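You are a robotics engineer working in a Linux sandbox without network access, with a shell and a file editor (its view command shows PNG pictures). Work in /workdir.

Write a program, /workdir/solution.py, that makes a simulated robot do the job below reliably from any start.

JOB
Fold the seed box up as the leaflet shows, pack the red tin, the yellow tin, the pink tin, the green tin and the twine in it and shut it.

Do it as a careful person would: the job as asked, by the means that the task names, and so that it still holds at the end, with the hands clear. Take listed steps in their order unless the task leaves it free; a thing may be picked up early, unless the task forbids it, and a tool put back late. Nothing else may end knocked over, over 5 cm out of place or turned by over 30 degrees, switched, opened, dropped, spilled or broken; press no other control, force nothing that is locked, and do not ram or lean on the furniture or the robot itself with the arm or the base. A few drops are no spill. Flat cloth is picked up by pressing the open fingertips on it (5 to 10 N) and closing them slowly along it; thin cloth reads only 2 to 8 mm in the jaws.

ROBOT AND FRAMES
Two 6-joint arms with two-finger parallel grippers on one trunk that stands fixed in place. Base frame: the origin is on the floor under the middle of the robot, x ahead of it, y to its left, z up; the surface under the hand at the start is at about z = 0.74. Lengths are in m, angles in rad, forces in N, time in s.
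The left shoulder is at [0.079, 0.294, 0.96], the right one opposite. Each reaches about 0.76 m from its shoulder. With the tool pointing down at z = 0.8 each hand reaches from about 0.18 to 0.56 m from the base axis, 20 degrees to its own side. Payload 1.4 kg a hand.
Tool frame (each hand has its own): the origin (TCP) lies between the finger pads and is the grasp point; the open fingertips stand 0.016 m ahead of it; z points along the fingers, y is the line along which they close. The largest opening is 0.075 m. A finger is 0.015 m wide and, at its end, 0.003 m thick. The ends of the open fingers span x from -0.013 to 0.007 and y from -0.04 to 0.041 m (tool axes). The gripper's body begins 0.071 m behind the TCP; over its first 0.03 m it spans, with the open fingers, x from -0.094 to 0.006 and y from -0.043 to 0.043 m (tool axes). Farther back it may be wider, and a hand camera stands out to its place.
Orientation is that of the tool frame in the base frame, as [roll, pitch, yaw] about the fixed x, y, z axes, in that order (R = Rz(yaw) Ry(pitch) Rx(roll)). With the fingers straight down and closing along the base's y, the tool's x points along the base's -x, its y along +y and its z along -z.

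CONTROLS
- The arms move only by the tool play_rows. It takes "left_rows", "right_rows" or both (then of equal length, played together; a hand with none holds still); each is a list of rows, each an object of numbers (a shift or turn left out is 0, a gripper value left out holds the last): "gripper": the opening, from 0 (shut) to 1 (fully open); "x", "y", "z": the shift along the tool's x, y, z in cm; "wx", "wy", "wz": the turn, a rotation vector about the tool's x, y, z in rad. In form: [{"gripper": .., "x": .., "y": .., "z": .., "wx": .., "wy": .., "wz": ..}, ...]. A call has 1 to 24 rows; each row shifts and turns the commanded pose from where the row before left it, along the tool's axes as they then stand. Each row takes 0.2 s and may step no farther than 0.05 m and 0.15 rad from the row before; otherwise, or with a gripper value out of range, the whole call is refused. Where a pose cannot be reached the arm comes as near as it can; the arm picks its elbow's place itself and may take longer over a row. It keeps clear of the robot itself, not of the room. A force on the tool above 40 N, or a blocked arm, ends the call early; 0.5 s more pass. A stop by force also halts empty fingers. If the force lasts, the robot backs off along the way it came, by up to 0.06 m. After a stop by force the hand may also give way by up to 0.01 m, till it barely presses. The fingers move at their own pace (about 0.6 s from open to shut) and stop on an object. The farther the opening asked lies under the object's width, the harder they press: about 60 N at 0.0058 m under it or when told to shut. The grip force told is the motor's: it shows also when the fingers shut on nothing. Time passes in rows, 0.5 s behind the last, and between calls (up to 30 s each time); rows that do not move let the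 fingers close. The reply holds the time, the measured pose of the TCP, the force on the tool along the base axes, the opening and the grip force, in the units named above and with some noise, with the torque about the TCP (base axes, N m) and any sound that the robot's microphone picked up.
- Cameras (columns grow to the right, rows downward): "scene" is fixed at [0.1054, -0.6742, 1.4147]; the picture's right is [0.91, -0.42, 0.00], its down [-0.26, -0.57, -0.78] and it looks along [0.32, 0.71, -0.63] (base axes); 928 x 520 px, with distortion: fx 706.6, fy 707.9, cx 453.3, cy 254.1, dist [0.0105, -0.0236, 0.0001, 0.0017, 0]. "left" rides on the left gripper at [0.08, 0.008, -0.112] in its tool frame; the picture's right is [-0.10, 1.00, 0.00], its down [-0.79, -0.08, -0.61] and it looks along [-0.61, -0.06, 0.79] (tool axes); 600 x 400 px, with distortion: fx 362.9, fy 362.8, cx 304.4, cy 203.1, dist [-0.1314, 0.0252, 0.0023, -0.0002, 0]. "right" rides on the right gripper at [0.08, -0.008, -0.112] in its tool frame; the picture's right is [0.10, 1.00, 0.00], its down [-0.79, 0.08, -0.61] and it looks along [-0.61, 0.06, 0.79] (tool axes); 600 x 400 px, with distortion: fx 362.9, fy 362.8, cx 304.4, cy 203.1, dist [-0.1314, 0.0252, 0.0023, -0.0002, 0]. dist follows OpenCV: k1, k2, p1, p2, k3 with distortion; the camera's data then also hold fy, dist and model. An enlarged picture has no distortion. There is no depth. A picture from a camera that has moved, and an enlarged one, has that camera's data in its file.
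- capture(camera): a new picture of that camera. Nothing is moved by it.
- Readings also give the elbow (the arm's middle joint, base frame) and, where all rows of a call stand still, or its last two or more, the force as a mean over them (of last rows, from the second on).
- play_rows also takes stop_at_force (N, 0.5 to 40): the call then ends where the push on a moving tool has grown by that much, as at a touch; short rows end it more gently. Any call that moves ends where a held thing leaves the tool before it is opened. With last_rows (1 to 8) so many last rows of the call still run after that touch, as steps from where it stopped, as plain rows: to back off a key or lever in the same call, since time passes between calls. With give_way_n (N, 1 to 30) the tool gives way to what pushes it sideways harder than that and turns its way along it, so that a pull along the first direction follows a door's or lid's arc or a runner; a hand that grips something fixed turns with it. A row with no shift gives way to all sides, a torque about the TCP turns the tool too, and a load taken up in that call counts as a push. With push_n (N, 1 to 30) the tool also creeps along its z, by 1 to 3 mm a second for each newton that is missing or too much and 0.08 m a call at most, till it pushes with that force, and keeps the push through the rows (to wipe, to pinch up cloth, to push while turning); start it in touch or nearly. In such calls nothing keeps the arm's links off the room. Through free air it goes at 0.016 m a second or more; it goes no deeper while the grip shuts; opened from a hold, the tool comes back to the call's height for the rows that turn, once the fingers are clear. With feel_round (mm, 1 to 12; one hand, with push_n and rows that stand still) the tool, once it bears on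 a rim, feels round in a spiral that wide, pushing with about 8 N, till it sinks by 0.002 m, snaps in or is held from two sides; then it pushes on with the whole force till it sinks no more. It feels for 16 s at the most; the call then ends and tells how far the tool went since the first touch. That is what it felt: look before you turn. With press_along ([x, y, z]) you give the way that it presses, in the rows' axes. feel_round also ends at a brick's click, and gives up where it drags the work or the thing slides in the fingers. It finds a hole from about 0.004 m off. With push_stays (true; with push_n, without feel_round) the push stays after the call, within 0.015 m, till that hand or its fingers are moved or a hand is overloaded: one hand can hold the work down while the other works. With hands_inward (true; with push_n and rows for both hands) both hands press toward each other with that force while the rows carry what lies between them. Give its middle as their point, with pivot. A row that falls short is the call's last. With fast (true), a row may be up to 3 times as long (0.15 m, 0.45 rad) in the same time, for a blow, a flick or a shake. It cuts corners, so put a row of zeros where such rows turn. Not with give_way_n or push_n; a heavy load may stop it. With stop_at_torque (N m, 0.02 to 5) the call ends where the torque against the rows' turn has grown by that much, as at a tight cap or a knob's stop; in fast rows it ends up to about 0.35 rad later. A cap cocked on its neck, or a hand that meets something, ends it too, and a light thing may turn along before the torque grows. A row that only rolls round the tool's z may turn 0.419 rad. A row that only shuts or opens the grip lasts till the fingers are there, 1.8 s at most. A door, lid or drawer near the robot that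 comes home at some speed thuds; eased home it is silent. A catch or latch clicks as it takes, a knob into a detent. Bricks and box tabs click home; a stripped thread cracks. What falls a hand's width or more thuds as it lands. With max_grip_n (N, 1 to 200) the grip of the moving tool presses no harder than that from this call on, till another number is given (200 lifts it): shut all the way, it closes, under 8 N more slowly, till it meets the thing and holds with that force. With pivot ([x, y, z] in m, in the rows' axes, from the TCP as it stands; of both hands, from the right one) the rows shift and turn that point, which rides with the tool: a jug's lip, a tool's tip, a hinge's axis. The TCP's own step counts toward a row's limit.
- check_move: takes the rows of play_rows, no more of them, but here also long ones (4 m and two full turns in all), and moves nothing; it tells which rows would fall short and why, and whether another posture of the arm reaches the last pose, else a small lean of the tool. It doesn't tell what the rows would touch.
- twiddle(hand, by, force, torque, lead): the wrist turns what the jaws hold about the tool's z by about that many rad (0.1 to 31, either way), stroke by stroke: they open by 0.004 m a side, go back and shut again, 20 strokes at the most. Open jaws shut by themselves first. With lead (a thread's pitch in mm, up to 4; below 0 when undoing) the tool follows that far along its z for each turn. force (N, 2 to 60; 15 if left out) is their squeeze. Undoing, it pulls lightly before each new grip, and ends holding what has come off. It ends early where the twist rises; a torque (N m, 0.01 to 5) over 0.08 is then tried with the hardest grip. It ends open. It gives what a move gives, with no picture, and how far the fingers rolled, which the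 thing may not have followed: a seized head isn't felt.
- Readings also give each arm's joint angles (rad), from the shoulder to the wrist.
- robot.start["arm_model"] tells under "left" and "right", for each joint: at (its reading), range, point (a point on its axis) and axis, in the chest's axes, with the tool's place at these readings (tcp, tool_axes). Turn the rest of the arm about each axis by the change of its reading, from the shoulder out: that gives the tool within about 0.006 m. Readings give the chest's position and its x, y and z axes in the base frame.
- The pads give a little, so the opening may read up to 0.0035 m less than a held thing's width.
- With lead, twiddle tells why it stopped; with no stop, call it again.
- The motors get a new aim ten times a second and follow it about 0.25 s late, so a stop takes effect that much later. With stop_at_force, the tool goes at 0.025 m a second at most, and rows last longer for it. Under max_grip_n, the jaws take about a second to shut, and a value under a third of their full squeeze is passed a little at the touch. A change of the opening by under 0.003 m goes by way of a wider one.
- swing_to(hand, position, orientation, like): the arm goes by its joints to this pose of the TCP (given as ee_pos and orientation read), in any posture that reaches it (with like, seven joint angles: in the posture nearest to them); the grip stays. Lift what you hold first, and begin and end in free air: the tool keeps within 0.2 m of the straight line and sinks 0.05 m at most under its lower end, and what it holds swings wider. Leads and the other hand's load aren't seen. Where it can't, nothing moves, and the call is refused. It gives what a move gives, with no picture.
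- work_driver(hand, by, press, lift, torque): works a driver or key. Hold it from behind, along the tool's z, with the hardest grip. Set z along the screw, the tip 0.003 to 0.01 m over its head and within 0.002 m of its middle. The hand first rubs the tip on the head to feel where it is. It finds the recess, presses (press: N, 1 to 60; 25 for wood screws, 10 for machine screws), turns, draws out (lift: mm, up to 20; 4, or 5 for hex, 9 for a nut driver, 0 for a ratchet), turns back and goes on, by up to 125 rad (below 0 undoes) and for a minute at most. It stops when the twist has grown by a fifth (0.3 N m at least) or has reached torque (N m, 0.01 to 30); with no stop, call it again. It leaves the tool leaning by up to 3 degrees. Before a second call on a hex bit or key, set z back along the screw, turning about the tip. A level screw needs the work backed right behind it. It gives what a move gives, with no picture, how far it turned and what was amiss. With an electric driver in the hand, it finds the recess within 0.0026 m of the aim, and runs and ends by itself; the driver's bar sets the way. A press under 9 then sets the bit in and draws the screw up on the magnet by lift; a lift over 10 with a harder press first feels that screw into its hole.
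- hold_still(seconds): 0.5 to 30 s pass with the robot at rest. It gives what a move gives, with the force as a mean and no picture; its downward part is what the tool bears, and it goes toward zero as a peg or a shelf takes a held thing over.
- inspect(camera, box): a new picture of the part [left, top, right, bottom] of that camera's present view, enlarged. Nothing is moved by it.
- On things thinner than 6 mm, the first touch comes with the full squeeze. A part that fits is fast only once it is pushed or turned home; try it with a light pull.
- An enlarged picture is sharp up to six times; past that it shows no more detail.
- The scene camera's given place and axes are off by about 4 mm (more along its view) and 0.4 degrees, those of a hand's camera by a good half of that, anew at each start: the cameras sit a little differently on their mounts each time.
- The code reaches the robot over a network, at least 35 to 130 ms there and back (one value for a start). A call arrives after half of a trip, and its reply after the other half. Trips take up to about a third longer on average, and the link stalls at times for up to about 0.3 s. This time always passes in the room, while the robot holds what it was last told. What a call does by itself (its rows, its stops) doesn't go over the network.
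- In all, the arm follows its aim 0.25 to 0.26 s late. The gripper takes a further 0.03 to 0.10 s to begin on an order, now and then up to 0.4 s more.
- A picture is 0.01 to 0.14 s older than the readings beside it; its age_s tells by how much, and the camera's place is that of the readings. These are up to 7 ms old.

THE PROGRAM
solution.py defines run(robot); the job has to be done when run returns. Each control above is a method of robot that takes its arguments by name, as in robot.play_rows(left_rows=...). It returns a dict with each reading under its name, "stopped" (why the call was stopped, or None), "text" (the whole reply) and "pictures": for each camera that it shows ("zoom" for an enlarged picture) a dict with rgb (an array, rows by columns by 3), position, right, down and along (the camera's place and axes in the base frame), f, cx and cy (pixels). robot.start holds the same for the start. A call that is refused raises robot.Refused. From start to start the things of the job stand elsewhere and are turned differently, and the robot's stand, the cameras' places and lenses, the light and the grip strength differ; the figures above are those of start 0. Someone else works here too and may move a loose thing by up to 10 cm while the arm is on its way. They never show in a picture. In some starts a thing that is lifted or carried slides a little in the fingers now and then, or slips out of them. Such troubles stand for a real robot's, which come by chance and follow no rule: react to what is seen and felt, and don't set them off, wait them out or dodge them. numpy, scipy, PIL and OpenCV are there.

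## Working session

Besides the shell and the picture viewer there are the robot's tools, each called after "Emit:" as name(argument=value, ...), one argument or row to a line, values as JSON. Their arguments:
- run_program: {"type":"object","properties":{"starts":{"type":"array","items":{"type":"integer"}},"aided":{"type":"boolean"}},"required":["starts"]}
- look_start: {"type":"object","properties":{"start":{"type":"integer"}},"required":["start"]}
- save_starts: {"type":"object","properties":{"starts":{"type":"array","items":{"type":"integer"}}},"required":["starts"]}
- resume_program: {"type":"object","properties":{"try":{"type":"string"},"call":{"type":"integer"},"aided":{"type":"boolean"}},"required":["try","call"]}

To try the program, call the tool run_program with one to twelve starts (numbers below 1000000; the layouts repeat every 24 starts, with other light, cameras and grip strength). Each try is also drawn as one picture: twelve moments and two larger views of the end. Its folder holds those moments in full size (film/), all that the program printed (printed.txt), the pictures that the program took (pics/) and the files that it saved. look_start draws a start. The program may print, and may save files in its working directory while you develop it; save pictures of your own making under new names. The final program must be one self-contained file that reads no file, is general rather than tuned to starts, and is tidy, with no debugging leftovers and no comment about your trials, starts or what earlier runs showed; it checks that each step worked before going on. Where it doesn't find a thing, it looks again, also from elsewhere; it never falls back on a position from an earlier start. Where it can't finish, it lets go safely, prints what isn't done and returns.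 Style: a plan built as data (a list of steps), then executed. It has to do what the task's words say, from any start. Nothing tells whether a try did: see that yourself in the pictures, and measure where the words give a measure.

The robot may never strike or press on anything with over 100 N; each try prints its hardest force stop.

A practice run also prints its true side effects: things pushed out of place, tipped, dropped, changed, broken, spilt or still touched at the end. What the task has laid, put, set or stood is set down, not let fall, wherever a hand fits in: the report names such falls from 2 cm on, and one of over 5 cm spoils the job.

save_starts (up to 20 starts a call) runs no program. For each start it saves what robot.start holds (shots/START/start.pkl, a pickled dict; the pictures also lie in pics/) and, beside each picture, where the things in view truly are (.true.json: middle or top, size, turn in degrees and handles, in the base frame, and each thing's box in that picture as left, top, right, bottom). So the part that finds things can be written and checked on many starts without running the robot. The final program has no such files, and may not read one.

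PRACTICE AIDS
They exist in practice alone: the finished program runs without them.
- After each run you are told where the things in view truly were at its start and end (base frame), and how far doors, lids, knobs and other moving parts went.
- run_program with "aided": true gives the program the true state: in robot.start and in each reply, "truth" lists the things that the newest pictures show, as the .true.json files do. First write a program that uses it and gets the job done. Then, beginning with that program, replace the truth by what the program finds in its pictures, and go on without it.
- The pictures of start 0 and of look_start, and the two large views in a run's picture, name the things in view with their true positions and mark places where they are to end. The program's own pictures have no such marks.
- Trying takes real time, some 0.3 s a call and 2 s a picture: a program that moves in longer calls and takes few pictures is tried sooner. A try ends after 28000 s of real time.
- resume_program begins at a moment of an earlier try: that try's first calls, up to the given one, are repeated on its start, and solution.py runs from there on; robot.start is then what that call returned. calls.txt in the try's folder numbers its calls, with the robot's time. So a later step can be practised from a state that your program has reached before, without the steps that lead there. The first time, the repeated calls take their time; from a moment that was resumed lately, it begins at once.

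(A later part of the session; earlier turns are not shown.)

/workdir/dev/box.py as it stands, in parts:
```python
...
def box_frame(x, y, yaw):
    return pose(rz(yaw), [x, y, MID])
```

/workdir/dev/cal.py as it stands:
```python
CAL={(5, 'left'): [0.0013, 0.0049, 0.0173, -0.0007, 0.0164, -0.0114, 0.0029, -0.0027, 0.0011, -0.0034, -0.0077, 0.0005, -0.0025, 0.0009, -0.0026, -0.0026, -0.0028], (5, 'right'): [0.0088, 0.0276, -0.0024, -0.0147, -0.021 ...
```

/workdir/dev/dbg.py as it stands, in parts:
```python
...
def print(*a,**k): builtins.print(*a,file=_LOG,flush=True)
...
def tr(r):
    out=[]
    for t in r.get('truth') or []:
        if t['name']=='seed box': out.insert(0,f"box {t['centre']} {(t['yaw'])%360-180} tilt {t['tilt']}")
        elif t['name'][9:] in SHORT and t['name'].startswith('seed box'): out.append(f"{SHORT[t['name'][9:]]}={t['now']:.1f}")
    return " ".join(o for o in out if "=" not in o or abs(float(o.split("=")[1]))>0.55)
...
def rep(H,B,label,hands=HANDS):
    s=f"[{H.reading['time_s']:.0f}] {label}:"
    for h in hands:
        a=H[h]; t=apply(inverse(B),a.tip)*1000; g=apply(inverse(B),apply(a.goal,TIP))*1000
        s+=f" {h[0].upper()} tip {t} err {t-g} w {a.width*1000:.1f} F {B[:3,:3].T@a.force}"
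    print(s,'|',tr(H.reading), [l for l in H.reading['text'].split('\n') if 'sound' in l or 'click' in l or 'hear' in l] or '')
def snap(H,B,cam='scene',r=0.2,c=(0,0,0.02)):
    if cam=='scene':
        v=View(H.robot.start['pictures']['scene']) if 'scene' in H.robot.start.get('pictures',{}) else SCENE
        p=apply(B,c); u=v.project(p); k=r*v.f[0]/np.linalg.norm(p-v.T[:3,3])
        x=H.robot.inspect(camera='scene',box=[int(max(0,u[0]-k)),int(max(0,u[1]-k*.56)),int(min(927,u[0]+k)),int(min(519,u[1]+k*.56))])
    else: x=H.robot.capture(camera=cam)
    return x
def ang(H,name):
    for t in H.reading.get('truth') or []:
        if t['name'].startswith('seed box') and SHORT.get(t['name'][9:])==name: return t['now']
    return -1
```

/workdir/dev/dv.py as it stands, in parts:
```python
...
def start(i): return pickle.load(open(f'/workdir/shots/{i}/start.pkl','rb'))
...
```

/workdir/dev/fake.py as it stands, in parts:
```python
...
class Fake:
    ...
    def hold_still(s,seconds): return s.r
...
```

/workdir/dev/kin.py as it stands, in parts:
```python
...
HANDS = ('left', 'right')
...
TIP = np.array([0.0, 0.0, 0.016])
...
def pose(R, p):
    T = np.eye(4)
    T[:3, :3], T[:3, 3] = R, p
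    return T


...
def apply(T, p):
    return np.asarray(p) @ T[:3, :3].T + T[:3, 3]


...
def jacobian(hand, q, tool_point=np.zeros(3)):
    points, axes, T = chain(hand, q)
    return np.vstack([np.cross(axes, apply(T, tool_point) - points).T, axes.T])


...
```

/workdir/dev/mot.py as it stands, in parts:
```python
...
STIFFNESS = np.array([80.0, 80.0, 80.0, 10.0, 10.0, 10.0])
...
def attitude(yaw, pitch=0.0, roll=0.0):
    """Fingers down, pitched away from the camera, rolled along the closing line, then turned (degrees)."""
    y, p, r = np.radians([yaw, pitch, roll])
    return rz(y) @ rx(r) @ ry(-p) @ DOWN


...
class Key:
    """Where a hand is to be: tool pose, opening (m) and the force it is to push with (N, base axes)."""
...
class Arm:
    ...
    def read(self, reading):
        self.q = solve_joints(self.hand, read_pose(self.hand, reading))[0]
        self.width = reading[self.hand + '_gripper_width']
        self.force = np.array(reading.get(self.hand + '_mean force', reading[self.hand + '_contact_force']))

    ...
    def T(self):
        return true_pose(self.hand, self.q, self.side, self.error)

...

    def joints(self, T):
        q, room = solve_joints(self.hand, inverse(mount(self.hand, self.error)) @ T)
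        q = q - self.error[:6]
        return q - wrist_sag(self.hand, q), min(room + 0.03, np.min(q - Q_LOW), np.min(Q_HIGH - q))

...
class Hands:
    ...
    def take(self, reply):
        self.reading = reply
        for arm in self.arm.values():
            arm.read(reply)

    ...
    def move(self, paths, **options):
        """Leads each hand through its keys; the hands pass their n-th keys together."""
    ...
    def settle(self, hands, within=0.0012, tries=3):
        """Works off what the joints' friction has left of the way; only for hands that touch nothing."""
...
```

```bash
/workdir/dev/lg 009 5 10
```

```text
== 5
[10] F 7 N 15 over: L tip [117.1  29.8   7.3] err [ 1.1 -0.2  1.3] w 74.7 F [-0.   0.3  0.3] | 
[12] down: L tip [114.   28.2  -1.9] err [-1.9 -1.8 -1.8] w 74.6 F [-2.5  0.2 11.2] | 
[13] pinch: L tip [115.1  27.9  -2.2] err [ 1.6 -2.1 -2.2] w 65.7 F [ 1.2 -0.2 10.6] | 
2.7
[15] load: L tip [111.8  27.9  -1.9] err [-3.3 -2.1 -3.9] w 60.2 F [ 2.6 -0.8 16.6] | 
[16] firm: L tip [111.8  28.1  -1.8] err [-3.3 -1.9 -3.9] w 59.8 F [ 2.7 -0.8 15.5] | 
4.2
[19] roll 7: L tip [90.5 30.1 -1.3] err [-24.4   0.1  -6.8] w 17.5 F [ 1.5 -2.2 13.5] | 
[20] opened: L tip [118.4  29.4   5.6] err [ 3.5 -0.6  0.1] w 74.7 F [ 0.2 -0.3  4.5] | 
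[21] back: L tip [121.2  29.7   0.1] err [-0.8 -0.3 -1.4] w 74.7 F [-6.2  1.7  3.9] | 
[24] F 11 N 20 over: L tip [114.   30.7   2.5] err [-1.9  0.7 -3.5] w 74.6 F [-2.3  0.9 -1. ] | 
[25] down: L tip [113.9  29.   -1.5] err [-2.1 -1.  -1.4] w 74.5 F [-4.8  1.4  8.6] | 
[27] pinch: L tip [116.3  28.2  -1.6] err [ 2.8 -1.7 -1.6] w 66.3 F [ 4.9 -2.7  9.2] | 
4.1
[28] load: L tip [114.4  26.   -2. ] err [-0.4 -4.  -4.1] w 59.6 F [ 3.8 -0.9 18.1] | FS=1.7 
[30] firm: L tip [116.2  25.9  -1.6] err [ 1.4 -4.1 -3.7] w 52.5 F [ 2.5 -1.2 15.2] | FS=1.9 
9.0
[32] roll 7: L tip [99.1 27.5 -1.8] err [-15.5  -2.5  -7.3] w 18.4 F [ 0.5  0.2 14.4] | 
[34] opened: L tip [117.7  28.3   6.1] err [ 3.1 -1.7  0.6] w 75.1 F [-1.5  0.6  2.1] | 
[34] back: L tip [119.9  28.8   1.3] err [-2.2 -1.2 -0.2] w 75.1 F [-6.9  3.1  1.1] | 
[36] F 16 N 25 over: L tip [115.8  29.1   6.3] err [-0.2 -0.9  0.2] w 75.1 F [-4.6  1.9  0.5] | 
[38] down: L tip [116.6  28.2  -1.4] err [ 0.6 -1.8 -1.2] w 74.9 F [ 3.  -1.5 10.1] | 
[39] pinch: L tip [115.2  26.8  -1.9] err [ 1.7 -3.2 -1.9] w 60.6 F [0.2 0.4 8.3] | 
3.3
[40] load: L tip [111.5  26.6  -4.6] err [-6.2 -3.4 -6.6] w 60.6 F [ 4.5 -1.9 23.5] | FS=2.6 
[41] firm: L tip [112.1  26.5  -4.2] err [-5.6 -3.5 -6.3] w 60.2 F [ 3.  -0.6 23.1] | FS=2.6 
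14.5
[42] roll 7: L tip [108.7  28.1  -1.7] err [-8.7 -1.9 -6.9] w 59.9 F [ 5.6 -0.5 23.6] | FS=10.1 
[43] roll 14: L tip [106.3  28.6   1.5] err [-10.5  -1.4  -7.3] w 58.6 F [ 6.4 -1.5 22.3] | FS=18.5 
[44] roll 21: L tip [103.8  29.1   4.6] err [-11.9  -0.9  -7.7] w 58.4 F [ 5.1 -0.2 22.8] | FS=26.6 
[46] roll 28: L tip [104.6  29.4   6.1] err [-9.6 -0.6 -9.6] w 50.9 F [ 4.3 -0.8 21.5] | FS=31.9 
!! stopped in row 2 (left hand): the arm was blocked (hand on something outside); the commanded pose is now the measured one []
[47] roll 35: L tip [117.4  28.8  19.4] err [0. 0. 0.] w 44.0 F [ 0.3 -0.8  1.6] | FS=12.6 
[48] opened: L tip [115.6  27.5  23.5] err [ 3.4 -2.5  4.6] w 74.8 F [1.  1.3 5.5] | FS=12.6 
[50] back: L tip [124.2  28.    0.8] err [ 2.2 -2.  -0.7] w 75.1 F [-2.9  0.5  4.1] | FS=12.6 
[52] 50: L tip [69.2 33.5 21.9] err [-22.8   3.5  -6.5] w 75.2 F [ 3.5 -1.9 -1.4] | FS=12.6 
[54] 90: L tip [50.9 30.7 32. ] err [-9.6  0.7 -8. ] w 75.2 F [ 4.2 -1.5 -1.4] | FS=12.6 
[56] released: L tip [98.4 28.6 27.3] err [-10.7  -1.4 -10.7] w 75.2 F [-6.   3.6  0.4] | FS=12.6 
[60] 4s: L tip [99.1 28.8 27.4] err [-10.   -1.2 -10.6] w 75.2 F [-3.6  1.4  0.4] | FS=12.6 
[62] to 120: L tip [30.9 29.9 27.9] err [-9.4 -0.1 -7.4] w 75.2 F [ 3.4 -1.3 -0.6] | FS=12.6 
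[64] back 100: L tip [45.2 29.6 32.3] err [-8.4 -0.4 -7.4] w 75.2 F [-3.9  1.5  1.8] | FS=12.6 
[65] back 80: L tip [58.6 29.4 30.6] err [-8.9 -0.6 -8.5] w 75.2 F [-4.1  1.8  0.4] | FS=12.6 
[66] back 60: L tip [71.  29.9 24.7] err [-9.4 -0.1 -9.2] w 75.2 F [-3.4  2.   0.1] | FS=12.6 
[67] released: L tip [99.4 29.  28. ] err [ -9.6  -0.9 -10. ] w 75.2 F [-3.6  1.1  0.9] | FS=12.6 
[71] 4s: L tip [99.9 29.1 28.1] err [-9.1 -0.9 -9.9] w 75.2 F [-3.5  1.3  0.2] | FS=12.6 
[74] to 150: L tip [12.1 29.9 12.9] err [-13.1  -0.1  -8.4] w 75.2 F [ 0.7 -0.2 -0.5] | FS=12.6 
[75] back 130: L tip [24.7 28.6 26. ] err [-9.7 -1.4 -5.6] w 75.2 F [-4.4  1.4  1.2] | FS=12.6 
[76] back 110: L tip [37.3 29.6 31. ] err [-9.5 -0.3 -7.1] w 75.2 F [-3.5  1.2  0.1] | FS=12.6 
[77] back 90: L tip [52.2 29.4 31.7] err [-8.4 -0.5 -8.3] w 75.2 F [-3.3  1.9  0.5] | FS=12.6 
[78] back 70: L tip [65.3 28.7 28.2] err [-8.8 -1.2 -8.9] w 75.2 F [-3.8  1.2  1.1] | FS=12.6 
[80] released: L tip [100.1  27.9  28.2] err [-9.  -2.1 -9.8] w 75.2 F [-4.   1.6 -0.1] | FS=12.6 
[84] 4s: L tip [100.6  28.1  28.1] err [-8.5 -1.8 -9.9] w 75.2 F [-3.6  1.4  0.1] | FS=12.6 
[88] to 170: L tip [ 9.7 30.6  4.3] err [-10.2   0.7  -4.1] w 75.2 F [1.  0.  2.9] | FS=12.6 
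[94] held: L tip [ 9.7 30.6  4.5] err [-10.2   0.7  -3.9] w 75.2 F [0.  0.2 3.5] | FS=12.6 
[95] back 150: L tip [13.8 29.8 13.5] err [-11.3  -0.2  -7.8] w 75.2 F [ 0.5 -0.1 -1.6] | FS=12.6 
[96] back 130: L tip [25.8 29.2 25.6] err [-8.7 -0.8 -6. ] w 75.2 F [-2.8  0.2 -0.1] | FS=12.6 
[97] back 110: L tip [37.9 29.4 30.3] err [-8.9 -0.6 -7.8] w 75.2 F [-4.1  1.1 -0.3] | FS=12.6 
[98] back 90: L tip [51.6 29.5 32.5] err [-9.  -0.4 -7.5] w 75.2 F [-4.3  1.1  0.2] | FS=12.6 
[99] back 70: L tip [64.2 29.  28.3] err [-9.9 -1.  -8.8] w 75.2 F [-4.7  2.   0.6] | FS=12.6 
[101] released: L tip [99.2 28.8 26.7] err [ -9.8  -1.1 -11.3] w 75.2 F [-4.2  2.6  0.4] | FS=12.6 
[105] 4s: L tip [99.7 28.8 26.8] err [ -9.3  -1.2 -11.2] w 75.2 F [-3.6  1.3  0.3] | FS=12.6 
== 10
[8] F 7 N 15 over: L tip [-116.6   30.     5.1] err [-0.7  0.  -0.9] w 75.1 F [-0.9  0.7 -0.8] | 
[9] down: L tip [-120.5   27.4   -1.1] err [-4.5 -2.6 -0.9] w 75.1 F [0.1 1.5 7. ] | 
[11] pinch: L tip [-117.9   27.9   -0.8] err [-4.4 -2.1 -0.7] w 66.8 F [-1.   0.3  8. ] | 
5.4
[12] load: L tip [-117.8   28.     0.5] err [-3.2 -2.  -1.6] w 66.7 F [-2.4 -1.3 11.8] | NS=3.6 
[13] firm: L tip [-117.8   27.9    0.5] err [-3.1 -2.1 -1.6] w 66.7 F [-3.2 -0.9 11.6] | NS=3.6 
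4.8
[15] roll 7: L tip [-104.7   26.7    1.9] err [ 9.6 -3.3 -3.7] w 38.0 F [-1.7  0.  11.4] | 
[16] opened: L tip [-120.6   28.7    7.1] err [-6.2 -1.3  1.5] w 74.7 F [ 0.2 -1.6  4.6] | 
[17] back: L tip [-122.8   29.7    2.5] err [-0.7 -0.3  1. ] w 74.5 F [ 2.6 -0.2 -0.7] | 
[18] F 11 N 20 over: L tip [-116.8   29.8    5.6] err [-0.9 -0.2 -0.4] w 74.5 F [-1.2  0.1  1.2] | 
[20] down: L tip [-120.6   28.2   -1. ] err [-4.6 -1.8 -0.9] w 74.4 F [-1.5 -0.2  7.9] | 
[21] pinch: L tip [-118.3   28.8   -0.7] err [-4.8 -1.2 -0.7] w 67.5 F [-1.  -1.4  9.4] | 
6.6
[22] load: L tip [-117.7   28.5    0.4] err [-3.5 -1.5 -1.7] w 67.0 F [-1.  -1.4 17.4] | NS=4.8 
[23] firm: L tip [-117.8   28.4    0.3] err [-3.6 -1.6 -1.8] w 66.9 F [-1.6 -0.2 17.7] | NS=4.6 
9.7
[24] roll 7: L tip [-116.    28.7    3.1] err [-2.  -1.3 -2.5] w 66.6 F [-5.7 -2.1 19.3] | NS=12.3 
[25] roll 14: L tip [-114.2   28.9    7. ] err [-0.9 -1.1 -2.6] w 65.8 F [-4.3 -1.2 19.3] | NS=21.7 
[29] roll 21: L tip [-88.9  27.2   1.2] err [ 23.1  -2.8 -12.4] w 9.3 F [-0.8 -0.1 11.1] | NS=5.1 
[30] roll 28: L tip [-83.3  27.4  -0.2] err [ 27.   -2.6 -17.6] w 0.0 F [-1.8  0.3 12.7] | NS=5.1 
[31] roll 35: L tip [-82.9  27.7  -0.7] err [ 25.2  -2.3 -21.6] w 0.0 F [-3.2  0.7 13.9] | NS=5.1 
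[32] opened: L tip [-114.8   29.1   25.6] err [-6.6 -0.9  4.7] w 74.4 F [ 1.1 -0.6  3.7] | NS=5.1 
[34] back: L tip [-121.8   28.2    2.1] err [ 0.3 -1.8  0.6] w 74.9 F [ 1.9 -0.5 -1.1] | NS=5.1 
[37] F 16 N 25 over: L tip [-114.8   28.6    5.8] err [ 1.2 -1.4 -0.3] w 74.9 F [0.9 0.2 0.2] | NS=1.8 
[38] down: L tip [-118.5   27.    -0.7] err [-2.6 -3.  -0.6] w 74.7 F [1.6 0.2 6.6] | NS=5.2 
[40] pinch: L tip [-118.1   28.3   -0.8] err [-4.6 -1.7 -0.8] w 69.4 F [-1.8  0.4  7.4] | NS=5.3 
4.4
[41] load: L tip [-118.9   27.7   -0.5] err [-5.5 -2.3 -2.6] w 69.3 F [-3.1 -0.1 19. ] | NS=9.0 
[42] firm: L tip [-118.4   27.8   -0.6] err [-5.1 -2.2 -2.7] w 69.4 F [-3.1 -1.8 18.9] | NS=9.0 
13.7
[43] roll 7: L tip [-115.3   27.6    3. ] err [-2.3 -2.4 -2.7] w 68.7 F [-4.1 -0.9 21. ] | NS=18.2 
[45] roll 14: L tip [-114.7   27.8    7.3] err [-2.4 -2.2 -2.6] w 64.6 F [-1.7 -1.8 20. ] | NS=28.0 
[46] roll 21: L tip [-117.2   28.4    9.5] err [-6.2 -1.6 -4.4] w 55.5 F [-4.4 -0.2 21.5] | NS=34.6 
[47] roll 28: L tip [-120.    28.8   11.7] err [-10.7  -1.2  -6.1] w 47.3 F [-4.6 -0.2 17.9] | NS=38.6 
[48] roll 35: L tip [-117.3   29.    13.8] err [-10.3  -1.   -7.6] w 47.3 F [-5.1  1.4 19.3] | NS=45.6 
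[50] opened: L tip [-129.    30.5   26.9] err [-22.    0.5   5.5] w 74.8 F [-1.9  0.2  2.6] | NS=17.9 
[51] back: L tip [-122.3   30.     2.5] err [-0.3 -0.   1. ] w 74.8 F [ 2.  -1.  -1.8] | NS=17.9 
[54] 50: L tip [-96.5  32.9  24.8] err [-4.5  2.9  1. ] w 74.8 F [-3.9  0.4 -3.7] | box [0.395, 0.127, 0.744] -20.0 tilt 2 NS=42.8 back=1.9 FBE=1.7 
[55] 90: L tip [-59.4  29.7  41.7] err [ 1.2 -0.3  1.7] w 74.8 F [-2.   0.9  0.1] | NS=18.8 FBE=1.2 
[57] released: L tip [-109.6   31.    41. ] err [-0.6  0.9  3. ] w 74.8 F [1.8 1.1 0.1] | NS=18.8 FBE=1.2 
[61] 4s: L tip [-109.9   30.9   40.9] err [-0.8  0.8  2.9] w 74.8 F [ 1.8 -0.1 -0.6] | NS=18.8 FBE=1.2 
[64] to 120: L tip [-37.7  29.6  38.6] err [ 2.6 -0.4  3.2] w 74.8 F [-1.7  0.3 -0.8] | FBE=1.2 NS=18.8 
[65] back 100: L tip [-53.7  31.4  42.7] err [-0.1  1.4  3.1] w 74.8 F [1.9 0.1 0.2] | NS=18.8 FBE=1.2 
[66] back 80: L tip [-68.8  30.4  42.6] err [-1.3  0.4  3.5] w 74.8 F [ 2.8 -0.1 -1.2] | NS=18.8 FBE=1.2 
[67] back 60: L tip [-80.9  31.   36.6] err [-0.5  1.   2.7] w 74.8 F [ 3.  -0.4 -1.3] | NS=18.8 FBE=1.2 
[68] released: L tip [-108.5   29.6   39.3] err [ 0.6 -0.4  1.3] w 74.8 F [ 1.9 -0.3  0.2] | NS=18.8 FBE=1.2 
[72] 4s: L tip [-108.7   29.6   39.3] err [ 0.3 -0.5  1.3] w 74.8 F [ 1.9 -0.1 -0.6] | NS=18.8 FBE=1.2 
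[76] to 150: L tip [-25.6  29.2  23. ] err [-0.4 -0.8  1.7] w 74.8 F [-2.5  0.3  0.9] | FBE=1.2 NS=18.8 
[77] back 130: L tip [-33.5  29.8  34.7] err [ 0.9 -0.2  3.1] w 74.8 F [ 3.3 -1.8 -1.2] | FBE=1.2 NS=18.8 
[78] back 110: L tip [-47.2  29.7  41. ] err [-0.5 -0.3  2.9] w 74.8 F [ 3.4 -0.1 -0.6] | NS=18.8 FBE=1.2 
[79] back 90: L tip [-61.9  30.3  41.5] err [-1.3  0.3  1.5] w 74.8 F [ 2.9  1.4 -1.7] | NS=18.8 FBE=1.2 
[80] back 70: L tip [-77.   30.6  40.3] err [-2.9  0.5  3.2] w 74.8 F [ 3.6 -0.5 -1.9] | NS=18.8 FBE=1.2 
[81] released: L tip [-111.3   31.3   40.1] err [-2.2  1.2  2. ] w 74.8 F [ 1.8 -0.9 -0.2] | NS=18.8 FBE=1.2 
[86] 4s: L tip [-111.6   31.2   40. ] err [-2.5  1.2  1.9] w 74.8 F [ 1.7  0.1 -0.5] | NS=18.8 FBE=1.2 
[90] to 170: L tip [-20.5  30.3  10.9] err [-0.6  0.3  2.5] w 74.8 F [-2.4 -0.2  1.4] | FBE=1.1 NS=18.8 
[96] held: L tip [-20.2  30.3  10.9] err [-0.3  0.3  2.5] w 74.8 F [-1.5 -0.1  0.8] | FBE=1.1 NS=18.8 
[97] back 150: L tip [-23.7  30.   25.2] err [1.4 0.  3.9] w 74.8 F [ 1.2 -0.9  0.1] | FBE=1.1 NS=18.8 
[98] back 130: L tip [-33.1  29.5  33.2] err [ 1.3 -0.5  1.6] w 74.8 F [ 0.4 -0.2 -0.9] | FBE=1.1 NS=18.8 
[99] back 110: L tip [-47.8  30.6  39.5] err [-1.1  0.6  1.4] w 74.8 F [ 2.4 -0.1 -0.6] | NS=18.8 FBE=1.1 
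[100] back 90: L tip [-61.8  30.8  41.8] err [-1.3  0.7  1.8] w 74.8 F [1.9 0.3 0.4] | NS=18.8 FBE=1.1 
[101] back 70: L tip [-75.1  30.5  39.6] err [-0.9  0.5  2.5] w 74.8 F [ 2.9 -0.3 -0.7] | NS=18.8 FBE=1.1 
[102] released: L tip [-110.4   31.7   40.3] err [-1.3  1.6  2.3] w 74.8 F [ 2.5 -0.2 -0.2] | NS=18.8 FBE=1.1 
[107] 4s: L tip [-110.6   31.6   40.2] err [-1.5  1.6  2.2] w 74.8 F [ 1.9 -0.2 -0.6] | NS=18.8 FBE=1.1 
```

```bash
cd /workdir/dev; python3 - <<'EOF'
s=open('mot.py').read()
s=s.replace("""    def joints(self, T):
""","""    def needed(self):
        \"\"\"The push that would bring the fingertips to their goal against what holds them now.\"\"\"
        J = jacobian(self.hand, self.q, TIP)[:3]
        return self.push + np.linalg.solve(J / STIFFNESS @ J.T, apply(self.goal, TIP) - self.tip)

    def joints(self, T):
""")
open('mot.py','w').write(s)
s=open('dbg.py').read()
s=s.replace("F {B[:3,:3].T@a.force}","need {B[:3,:3].T@a.needed()}")
open('dbg.py','w').write(s)
EOF
cat > e7.py <<'EOF'
def run(robot):
    H=Hands(robot); n=10 if robot.start['left_ee_pos'][1]>0.18 else 5
    for h in HANDS: H[h].error=np.array(CAL[n,h])
    B=box_frame(.392,.126,np.radians(-19.3)) if n==10 else box_frame(.3577,.0668,np.radians(-7.6))
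    def K(u,v,w,yaw,pitch=0,roll=0,f=(0,0,0),pt=(0,0,16),**k):
        R=attitude(yaw,pitch,roll); return Key(B@pose(R,(np.array([u,v,w])-R@np.array(pt))/1000),push=B[:3,:3]@np.array(f,float),**k)
    L=['left']; S=-1 if n==10 else 1; name='NS' if n==10 else 'FS'
    cs=lambda a:(np.cos(np.radians(a)),np.sin(np.radians(a)))
    def P(d,w,lean=0,f=(0,0),op=75,**k): return K(S*(96.5+d),30,w,-90,0,S*lean,pt=(0,S*op/2,16),f=(S*f[0],0,f[1]),**k)
    def Q(d,w,roll,op,f=0,**k): return K(S*(96.5+d),30,w,-90,0,S*roll,pt=(0,-S*op/2,16),f=(0,0,-f),**k)
    hold=(10*S,-66); r0=51.5
    H.move({'right':[K(*hold,60,0,0,35,grip=0,by_joints=True),K(*hold,8,0,0,35),K(*hold,1.5,0,0,35,speed=0.03),K(*hold,1.5,0,0,35,f=(0,0,-20),rest=1)],'left':[Q(-18,100,-3,75,grip=0.075,by_joints=True)]})
    F,N=15,25
    for k in range(2):
        H.move({'left':[Q(-18,20,-3,75),Q(-18,8,-3,75,speed=.04)]}); H.settle(L)
        H.move({'left':[Q(-18,1.5,-2.5,75,f=10,speed=.02,rest=1)]})
        H.move({'left':[Q(-18,1.5,-2.5,70,f=10,grip=0,rest=4)]},max_grip_n=F); rep(H,B,'pinch',L)
        op=H['left'].width*1000; d=r0-op
        H.move({'left':[Q(d,1.5,1,op,f=N,speed=.04),Q(d,1.5,26,op,f=N,speed=.08)]}); rep(H,B,'rolled',L)
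        H.move({'left':[Q(d,1.5,26,op,f=4,grip=.075,rest=2)]},max_grip_n=200); rep(H,B,'opened',L)
        H.move({'left':[Q(-12,3,0,75)]}); rep(H,B,'back',L); snap(H,B,'left')
        if ang(H,name)>6: break
    else: return
    a0=ang(H,name); h=r0*cs(a0)[1]
    H.move({'left':[P(r0+6,2),P(r0*cs(a0)[0],2,f=(-2,0),speed=.03)]})
    for a in (30,42,55): 
        c,s=cs(a); H.move({'left':[P(r0*c,r0*s-h-2,f=(-5,1.5),speed=.04)]}); rep(H,B,f'edge {a}',L)
    def arc(a,r=38,f=0):
        c,s=cs(a); return P(r*c+1.5*s,r*s-1.5*c,speed=.06,f=(-f*s,f*c))
    f=5
    def go(a):
        nonlocal f
        for k in range(2):
            H.move({'left':[arc(a,f=f)]}); c,s=cs(a); nd=B[:3,:3].T@H['left'].needed(); f=float(np.clip(-S*nd[0]*s+nd[2]*c,0,14))
        rep(H,B,f'to {a} f {f:.1f}',L)
    H.move({'left':[P(14,30,f=(-5,0),speed=.05)]}); rep(H,B,'75',L)
    go(90); snap(H,B,'left'); last=90
    for top in (120,145,170,None):
        H.move({'left':[arc(a) for a in range(last,80,-20)]+[P(35,34,speed=.05),P(58,30,speed=.05)]}); rep(H,B,'released',L); 
        H.take(robot.hold_still(seconds=4)); print('4s',tr(H.reading)); snap(H,B,'left')
        if top:
            H.move({'left':[P(50,15,speed=.05),P(30,24,f=(-2,0),speed=.05),P(14,30,f=(-4,0),speed=.05)]}); f=5
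            for a in list(range(90,top-5,15))+[top]: go(a)
            snap(H,B,'left'); last=top
            if top==170: H.take(robot.hold_still(seconds=6)); rep(H,B,'held',L)
EOF
./mk kin cam box mot dbg cal e7; python3 fake.py 10 5
```

```text
time 26.4 calls 17
time 26.999999999999996 calls 17
```

Emit:
run_program(
  starts=[5,10],
  aided=true,
)

```text
start 5: the program ran to its end; ended at 89 s after 65 calls; force stops 0; side effects: swap box is still touched; picture: runs/010_start5/film.png
truly, at the start (base frame, m): seed box middle [0.358, 0.067, 0.741], turned 172.0 degrees; red tin middle [0.574, -0.141, 0.755], turned 143.0 degrees; seed box inside top [0.357, 0.065, 0.743], turned 172.0 degrees; yellow tin middle [0.582, -0.076, 0.755], turned 160.0 degrees; pink tin middle [0.59, -0.01, 0.755], turned 177.0 degrees; green tin middle [0.598, 0.055, 0.755], turned -166.0 degrees; twine middle [0.606, 0.121, 0.756], turned 83.0 degrees; seed box front wall middle [0.371, 0.168, 0.741], turned to -0.0 degrees (shut 90.0, open 0.0); seed box wall top middle [0.375, 0.197, 0.741], turned to -0.0 degrees (shut 90.0, open 0.0); seed box inner wall middle [0.379, 0.225, 0.741], turned to -0.0 degrees (shut 90.0, open 0.0); seed box right front ear middle [0.25, 0.185, 0.741], turned to -0.0 degrees (shut 90.0, open 0.0); red sock middle [0.314, -0.519, 0.767]; seed box left front ear middle [0.492, 0.153, 0.741], turned to -0.0 degrees (shut 90.0, open 0.0); seed box right side middle [0.237, 0.083, 0.741], turned to 0.0 degrees (shut 90.0, open 0.0); dark wooden tray middle [0.378, -0.515, 0.76], turned -90.0 degrees; seed box left side middle [0.479, 0.051, 0.741], turned to 0.0 degrees (shut 90.0, open 0.0)
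truly, at the end (base frame, m): seed box middle [0.355, 0.068, 0.741], turned 173.0 degrees; red tin middle [0.574, -0.141, 0.755], turned 143.0 degrees; seed box inside top [0.355, 0.066, 0.743], turned 173.0 degrees; yellow tin middle [0.582, -0.076, 0.755], turned 160.0 degrees; pink tin middle [0.59, -0.01, 0.755], turned 177.0 degrees; green tin middle [0.598, 0.055, 0.755], turned -166.0 degrees; twine middle [0.606, 0.121, 0.756], turned 83.0 degrees; seed box back wall middle [0.343, -0.034, 0.741], turned to 0.2 degrees (shut 90.0, open 0.0); seed box left side middle [0.464, 0.055, 0.763], turned to 57.7 degrees (shut 90.0, open 0.0); seed box left front ear middle [0.476, 0.157, 0.763], turned to -0.0 degrees (shut 90.0, open 0.0); seed box left back ear middle [0.453, -0.046, 0.763], turned to -0.1 degrees (shut 90.0, open 0.0); seed box lid middle [0.332, -0.13, 0.742], turned to -0.1 degrees (shut 90.0, open 0.0); seed box right back ear middle [0.222, -0.019, 0.742], turned to 1.3 degrees (shut 90.0, open 0.0); seed box front wall middle [0.367, 0.169, 0.742], turned to -0.0 degrees (shut 90.0, open 0.0); wooden tin tray middle [0.59, -0.01, 0.745], turned -97.0 degrees; seed box right side middle [0.234, 0.082, 0.742], turned to 0.1 degrees (shut 90.0, open 0.0)
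truly, parts that move: seed box front wall turns from 90 (shut) to 0 (open) degrees: -0 at the start, -0 to 0.1 on the way, -0 at the end; seed box wall top turns from 90 (shut) to 0 (open) degrees: -0 at the start, -0 to -0 on the way, -0 at the end; seed box inner wall turns from 90 (shut) to 0 (open) degrees: -0 at the start, -0 to -0 on the way, -0 at the end; seed box right front ear turns from 90 (shut) to 0 (open) degrees: -0 at the start, -0 to -0 on the way, -0 at the end; seed box left front ear turns from 90 (shut) to 0 (open) degrees: -0 at the start, -0 to -0 on the way, -0 at the end; seed box right side turns from 90 (shut) to 0 (open) degrees: 0 at the start, 0 to 0.1 on the way, 0.1 at the end; seed box left side turns from 90 (shut) to 0 (open) degrees: 0 at the start, 0 to 106.7 on the way, 57.7 at the end; seed box back wall turns from 90 (shut) to 0 (open) degrees: 0.1 at the start, 0.1 to 2 on the way, 0.2 at the end

start 10: the program ran to its end; ended at 88 s after 66 calls; force stops 1, the hardest at 40 N; side effects: swap box is still touched; picture: runs/010_start10/film.png
truly, at the start (base frame, m): seed box middle [0.392, 0.126, 0.741], turned 161.0 degrees; red tin middle [0.635, 0.097, 0.755], turned -31.0 degrees; seed box inside top [0.391, 0.125, 0.743], turned 161.0 degrees; yellow tin middle [0.634, 0.031, 0.755], turned -14.0 degrees; pink tin middle [0.633, -0.035, 0.755], turned 3.0 degrees; green tin middle [0.633, -0.101, 0.755], turned 20.0 degrees; twine middle [0.632, -0.167, 0.756], turned -91.0 degrees; seed box lid flap middle [0.296, -0.149, 0.741], turned to 0.0 degrees (shut 90.0, open 0.0); seed box right side middle [0.277, 0.167, 0.741], turned to 0.0 degrees (shut 90.0, open 0.0); seed box lid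 middle [0.326, -0.062, 0.741], turned to 0.0 degrees (shut 90.0, open 0.0); seed box right front ear middle [0.311, 0.263, 0.741], turned to -0.0 degrees (shut 90.0, open 0.0); seed box front wall middle [0.426, 0.223, 0.741], turned to -0.0 degrees (shut 90.0, open 0.0); seed box wall top middle [0.435, 0.25, 0.741], turned to -0.0 degrees (shut 90.0, open 0.0); seed box inner wall middle [0.445, 0.277, 0.741], turned to -0.0 degrees (shut 90.0, open 0.0); hand towel middle [0.39, -0.267, 0.76]; seed box left lid wing middle [0.43, -0.102, 0.741], turned to 0.0 degrees (shut 90.0, open 0.0)
truly, at the end (base frame, m): seed box middle [0.419, 0.108, 0.741], turned 157.0 degrees; red tin middle [0.635, 0.097, 0.755], turned -31.0 degrees; seed box inside top [0.418, 0.107, 0.743], turned 157.0 degrees; yellow tin middle [0.634, 0.031, 0.755], turned -14.0 degrees; pink tin middle [0.633, -0.035, 0.755], turned 3.0 degrees; green tin middle [0.633, -0.101, 0.755], turned 20.0 degrees; twine middle [0.632, -0.167, 0.756], turned -91.0 degrees; seed box back wall middle [0.379, 0.014, 0.742], turned to 0.0 degrees (shut 90.0, open 0.0); seed box right side middle [0.306, 0.155, 0.745], turned to 8.6 degrees (shut 90.0, open 0.0); seed box right front ear middle [0.346, 0.25, 0.745], turned to -0.0 degrees (shut 90.0, open 0.0); seed box right back ear middle [0.267, 0.061, 0.745], turned to 0.0 degrees (shut 90.0, open 0.0); seed box lid middle [0.342, -0.075, 0.742], turned to -0.0 degrees (shut 90.0, open 0.0); seed box right lid wing middle [0.238, -0.035, 0.742], turned to 0.0 degrees (shut 90.0, open 0.0); seed box left back ear middle [0.492, -0.032, 0.742], turned to 0.0 degrees (shut 90.0, open 0.0); seed box front wall middle [0.458, 0.203, 0.742], turned to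 -0.0 degrees (shut 90.0, open 0.0); seed box left side middle [0.531, 0.061, 0.742], turned to 0.0 degrees (shut 90.0, open 0.0)
truly, parts that move: seed box lid flap turns from 90 (shut) to 0 (open) degrees: 0 at the start, 0 to 0 on the way, 0 at the end; seed box right side turns from 90 (shut) to 0 (open) degrees: 0 at the start, 0 to 8.6 on the way, 8.6 at the end; seed box lid turns from 90 (shut) to 0 (open) degrees: 0 at the start, 0 to 0 on the way, -0 at the end; seed box right front ear turns from 90 (shut) to 0 (open) degrees: -0 at the start, -0 to -0 on the way, -0 at the end; seed box front wall turns from 90 (shut) to 0 (open) degrees: -0 at the start, -0 to 0.1 on the way, -0 at the end; seed box wall top turns from 90 (shut) to 0 (open) degrees: -0 at the start, -0 to -0 on the way, 0 at the end; seed box inner wall turns from 90 (shut) to 0 (open) degrees: -0 at the start, -0 to -0 on the way, 0 at the end; seed box left lid wing turns from 90 (shut) to 0 (open) degrees: 0 at the start, 0 to 0 on the way, 0 at the end
```

```bash
/workdir/dev/lg 010 5 10
```

```text
== 5
[12] pinch: L tip [118.6  29.2  -1.8] err [ 5.1 -0.8 -1.8] w 54.1 need [-0.8  0.  -9. ] | FS=1.3 
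[13] rolled: L tip [107.9  31.8   4.6] err [-10.3   1.8  -8.8] w 51.1 need [  0.5   0.1 -23.4] | FS=28.3 
[14] opened: L tip [124.3  29.9  18.2] err [ 6.1 -0.1  4.8] w 74.9 need [-0.7 -0.2 -4.5] | FS=7.7 
[16] back: L tip [122.   28.9   1.5] err [-0.  -1.  -1.5] w 74.8 need [-0.1  0.1  0.5] | FS=7.7 
[18] edge 30: L tip [103.1  29.   15.2] err [-0.6 -1.  -1.6] w 74.8 need [-5.   0.2  2. ] | FS=24.6 
[19] edge 42: L tip [97.9 29.4 22.9] err [ 0.6 -0.6 -2.7] w 74.8 need [-5.3  0.1  2.5] | FS=35.1 
[20] edge 55: L tip [89.1 30.  32.7] err [ 0.5  0.  -0.6] w 74.8 need [-5.1 -0.   1.8] | FS=49.5 
[21] 75: L tip [80.9 30.2 35.9] err [7.9 0.2 5.9] w 74.8 need [-5.7 -0.2 -1.6] | FS=59.4 
[23] to 90 f 4.0: L tip [55.7 30.3 40.2] err [-4.8  0.3  2.2] w 74.8 need [-4.   0.1 -1.3] | FS=90.3 
[25] released: L tip [117.6  31.   28.6] err [ 0.6  1.  -1.4] w 74.8 need [-0.2 -0.2  0.5] | FS=43.8 
4s FS=43.8
[33] to 90 f 4.0: L tip [52.7 30.1 30.2] err [-7.8  0.2 -7.8] w 74.8 need [-4.   0.1  2.7] | FS=96.0 
[35] to 105 f 3.5: L tip [50.3 30.3 29.1] err [-0.4  0.3 -7.9] w 74.8 need [-4.3 -0.1  2.5] | FS=99.8 
[36] to 120 f 2.6: L tip [46.3 30.1 27.6] err [ 5.   0.1 -6.1] w 74.8 need [-4.  -0.3  1.7] | FS=106.7 
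[39] released: L tip [118.1  29.6  29.1] err [ 1.1 -0.4 -0.9] w 74.8 need [-0.2  0.   0.4] | FS=56.9 
4s FS=56.9
[48] to 90 f 3.6: L tip [51.4 30.2 30.1] err [-9.1  0.3 -7.9] w 74.8 need [-3.6  0.1  2.7] | box [0.356, 0.068, 0.744] -7.0 tilt 2 back=1.9 FS=99.6 NBE=1.8 
[49] to 105 f 3.0: L tip [50.2 30.5 28.6] err [-0.5  0.5 -8.5] w 74.8 need [-3.9 -0.2  2.8] | box [0.356, 0.068, 0.744] -7.0 tilt 2 back=1.8 FS=100.2 NBE=1.7 
[51] to 120 f 2.1: L tip [48.7 30.8 26.1] err [ 7.4  0.9 -7.6] w 74.8 need [-4.1 -0.5  2.9] | box [0.356, 0.068, 0.743] -7.0 tilt 1 back=0.9 FS=102.1 NBE=1.3 
[52] to 135 f 0.6: L tip [47.7 31.2 22.9] err [14.5  1.3 -5. ] w 74.8 need [-3.9 -0.8  3. ] | FS=102.5 NBE=1.3 
[54] to 145 f 0.2: L tip [48.8 31.4 22.6] err [20.   1.5 -0.5] w 74.8 need [-3.6 -1.   2.3] | FS=100.4 NBE=1.3 
[57] released: L tip [118.   29.8  27.4] err [ 0.9 -0.2 -2.6] w 74.8 need [-0.3 -0.   0.9] | FS=57.7 NBE=1.3 
4s FS=57.7 NBE=1.3
[66] to 90 f 3.7: L tip [51.4 29.7 28.8] err [-9.1 -0.3 -9.2] w 74.8 need [-3.7  0.2  3.3] | box [0.356, 0.068, 0.744] -7.0 tilt 2 back=2.0 FS=98.2 NBE=1.9 
[67] to 105 f 3.1: L tip [50.8 29.9 27.3] err [ 0.2 -0.1 -9.8] w 74.8 need [-4.1 -0.1  3.4] | box [0.355, 0.068, 0.744] -7.0 tilt 2 back=1.7 FS=98.5 NBE=1.6 
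[69] to 120 f 2.0: L tip [48.4 30.6 25.5] err [ 7.   0.6 -8.2] w 74.8 need [-4.1 -0.4  3.2] | box [0.355, 0.068, 0.743] -7.0 tilt 1 back=1.3 FS=101.5 NBE=1.3 
[70] to 135 f 0.5: L tip [48.1 30.8 23.3] err [14.9  0.8 -4.6] w 74.8 need [-3.7 -0.7  3. ] | box [0.355, 0.068, 0.742] -7.0 tilt 1 back=0.6 FS=101.1 NBE=1.3 
[72] to 150 f 0.0: L tip [48.8 30.5 20.9] err [21.9  0.5  0.7] w 74.8 need [-3.7 -0.9  2.2] | FS=98.8 NBE=1.3 
[74] to 170 f 0.9: L tip [50.1 28.2 14.7] err [28.2 -1.7  6.7] w 74.8 need [-4.  -0.7 -0.2] | FS=96.4 NBE=1.3 
[80] held: L tip [50.  28.3 14.7] err [28.1 -1.7  6.7] w 74.8 need [-4.  -0.7 -0.2] | FS=96.4 NBE=1.3 
[84] released: L tip [117.8  30.6  26.6] err [ 0.8  0.6 -3.4] w 74.8 need [-0.4 -0.1  1.2] | FS=57.7 NBE=1.3 
4s FS=57.7 NBE=1.3
== 10
!! stopped in row 3 (left hand): the force on the tool passed its limit at 40 N (the readings are from after the stop); the commanded pose is now the measured one []
[11] pinch: L tip [-120.3   28.1   -0.2] err [-6.8 -1.9 -0.2] w 59.1 need [  1.2   0.9 -12. ] | NS=0.7 
[13] rolled: L tip [-106.7   27.5    6.2] err [ 8.7 -2.5 -8.2] w 35.2 need [ -0.4  -0.  -21. ] | NS=8.2 
[14] opened: L tip [-124.1   28.6   19.7] err [-8.6 -1.4  5.2] w 74.8 need [ 0.7  0.7 -6.1] | NS=8.2 
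[16] back: L tip [-121.1   29.2    5. ] err [ 0.9 -0.9  2. ] w 75.3 need [ 0.4  0.4 -2.5] | NS=8.2 
[18] edge 30: L tip [-55.6  20.6  29.7] err [48.1 -9.4 13.3] w 75.3 need [-1.7  0.1  5.4] | NS=8.6 
[19] edge 42: L tip [-47.4  20.4  39.1] err [49.9 -9.6 14. ] w 75.3 need [-2.3  0.1  5.9] | NS=8.6 
[20] edge 55: L tip [-37.1  19.7  48.4] err [ 51.5 -10.3  15.6] w 75.3 need [-2.2  0.3  4.9] | NS=8.6 
[21] 75: L tip [-23.7  23.3  40.9] err [49.3 -6.7 10.9] w 75.3 need [-2.9 -0.5  6. ] | NS=8.6 
[23] to 90 f 0.0: L tip [-51.4  27.7  41.9] err [ 9.2 -2.3  3.9] w 75.3 need [-0.6  0.4 -1.5] | NS=8.6 
[25] released: L tip [-117.2   30.2   29.6] err [-0.2  0.2 -0.4] w 75.3 need [-0.1 -0.1  0.5] | NS=8.6 
4s NS=8.6
[33] to 90 f 0.0: L tip [-53.9  28.7  41.1] err [ 6.7 -1.3  3.1] w 75.3 need [-0.4  0.2 -1.3] | NS=8.6 
[35] to 105 f 0.0: L tip [-48.7  30.4  37.5] err [2.  0.4 0.4] w 75.3 need [-0.2 -0.1  0. ] | NS=8.6 
[36] to 120 f 0.0: L tip [-38.1  29.5  34.6] err [ 3.3 -0.5  1. ] w 75.3 need [-0.3  0.  -0.2] | NS=8.6 
[39] released: L tip [-116.1   28.7   30.6] err [ 1.  -1.4  0.6] w 75.3 need [ 0.1  0.3 -0.6] | NS=8.6 
4s NS=8.6
[47] to 90 f 0.0: L tip [-52.1  27.6  40.9] err [ 8.4 -2.4  2.9] w 75.3 need [-0.7  0.4 -0.9] | NS=8.6 
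[49] to 105 f 0.0: L tip [-49.   28.3  37.2] err [ 1.6 -1.7  0.1] w 75.3 need [-0.2  0.3  0.1] | NS=8.6 
[50] to 120 f 0.6: L tip [-38.4  28.6  34.8] err [ 3.  -1.4  1.2] w 75.3 need [ 0.3  0.2 -0.7] | NS=8.6 
[52] to 135 f 0.2: L tip [-29.9  27.5  28.7] err [ 3.3 -2.5  0.8] w 75.3 need [-0.1  0.4 -0.3] | NS=8.6 
[53] to 145 f 1.0: L tip [-25.   27.2  24.3] err [ 3.8 -2.8  1.3] w 75.3 need [ 0.2  0.5 -1.1] | NS=8.6 
[57] released: L tip [-117.6   29.4   31.7] err [-0.5 -0.7  1.7] w 75.3 need [ 0.5  0.4 -2.3] | NS=8.6 
4s NS=8.6
[65] to 90 f 0.0: L tip [-52.8  28.4  42.6] err [ 7.8 -1.6  4.6] w 75.3 need [-0.3  0.3 -2.2] | NS=8.6 
[66] to 105 f 0.0: L tip [-48.4  29.   37.3] err [ 2.3 -1.   0.2] w 75.3 need [-0.3  0.1  0.2] | NS=8.6 
[68] to 120 f 0.3: L tip [-39.9  29.3  34.5] err [ 1.5 -0.7  0.9] w 75.3 need [ 0.   0.2 -0.5] | NS=8.6 
[69] to 135 f 0.0: L tip [-32.4  27.8  27.1] err [ 0.8 -2.2 -0.8] w 75.3 need [-0.2  0.4  0.6] | NS=8.6 
[71] to 150 f 0.8: L tip [-25.3  28.1  21.1] err [ 1.6 -1.9  0.8] w 75.3 need [ 0.2  0.4 -0.8] | NS=8.6 
[73] to 170 f 0.0: L tip [-22.   28.6   6.8] err [-0.1 -1.4 -1.3] w 75.3 need [-0.1  0.2  0.8] | NS=8.6 
[79] held: L tip [-22.3  28.4   6.7] err [-0.4 -1.6 -1.4] w 75.3 need [-0.1  0.3  0.8] | NS=8.6 
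[83] released: L tip [-118.5   28.1   30.4] err [-1.4 -1.9  0.4] w 75.3 need [ 0.4  0.6 -1. ] | NS=8.6 
4s NS=8.6
```

```bash
cd /workdir; head -12 runs/010_start10/calls.txt | cut -c1-260; grep -n -i "stop" runs/008_start10/calls.txt | cut -c1-260; ls runs/010_start10/film
```

```text
1 4.8 s play_rows
2 6.4 s play_rows
3 7.1 s play_rows
4 7.9 s play_rows
5 8.6 s play_rows
6 9.6 s play_rows
7 11.2 s play_rows
8 13.4 s play_rows
9 14.5 s play_rows
10 15.9 s play_rows
11 15.9 s capture
12 17.1 s play_rows
00_0s.png
01_6s.png
02_19s.png
03_25s.png
04_31s.png
05_39s.png
06_51s.png
07_57s.png
08_63s.png
09_69s.png
10_88s.png
11_88s.png
```

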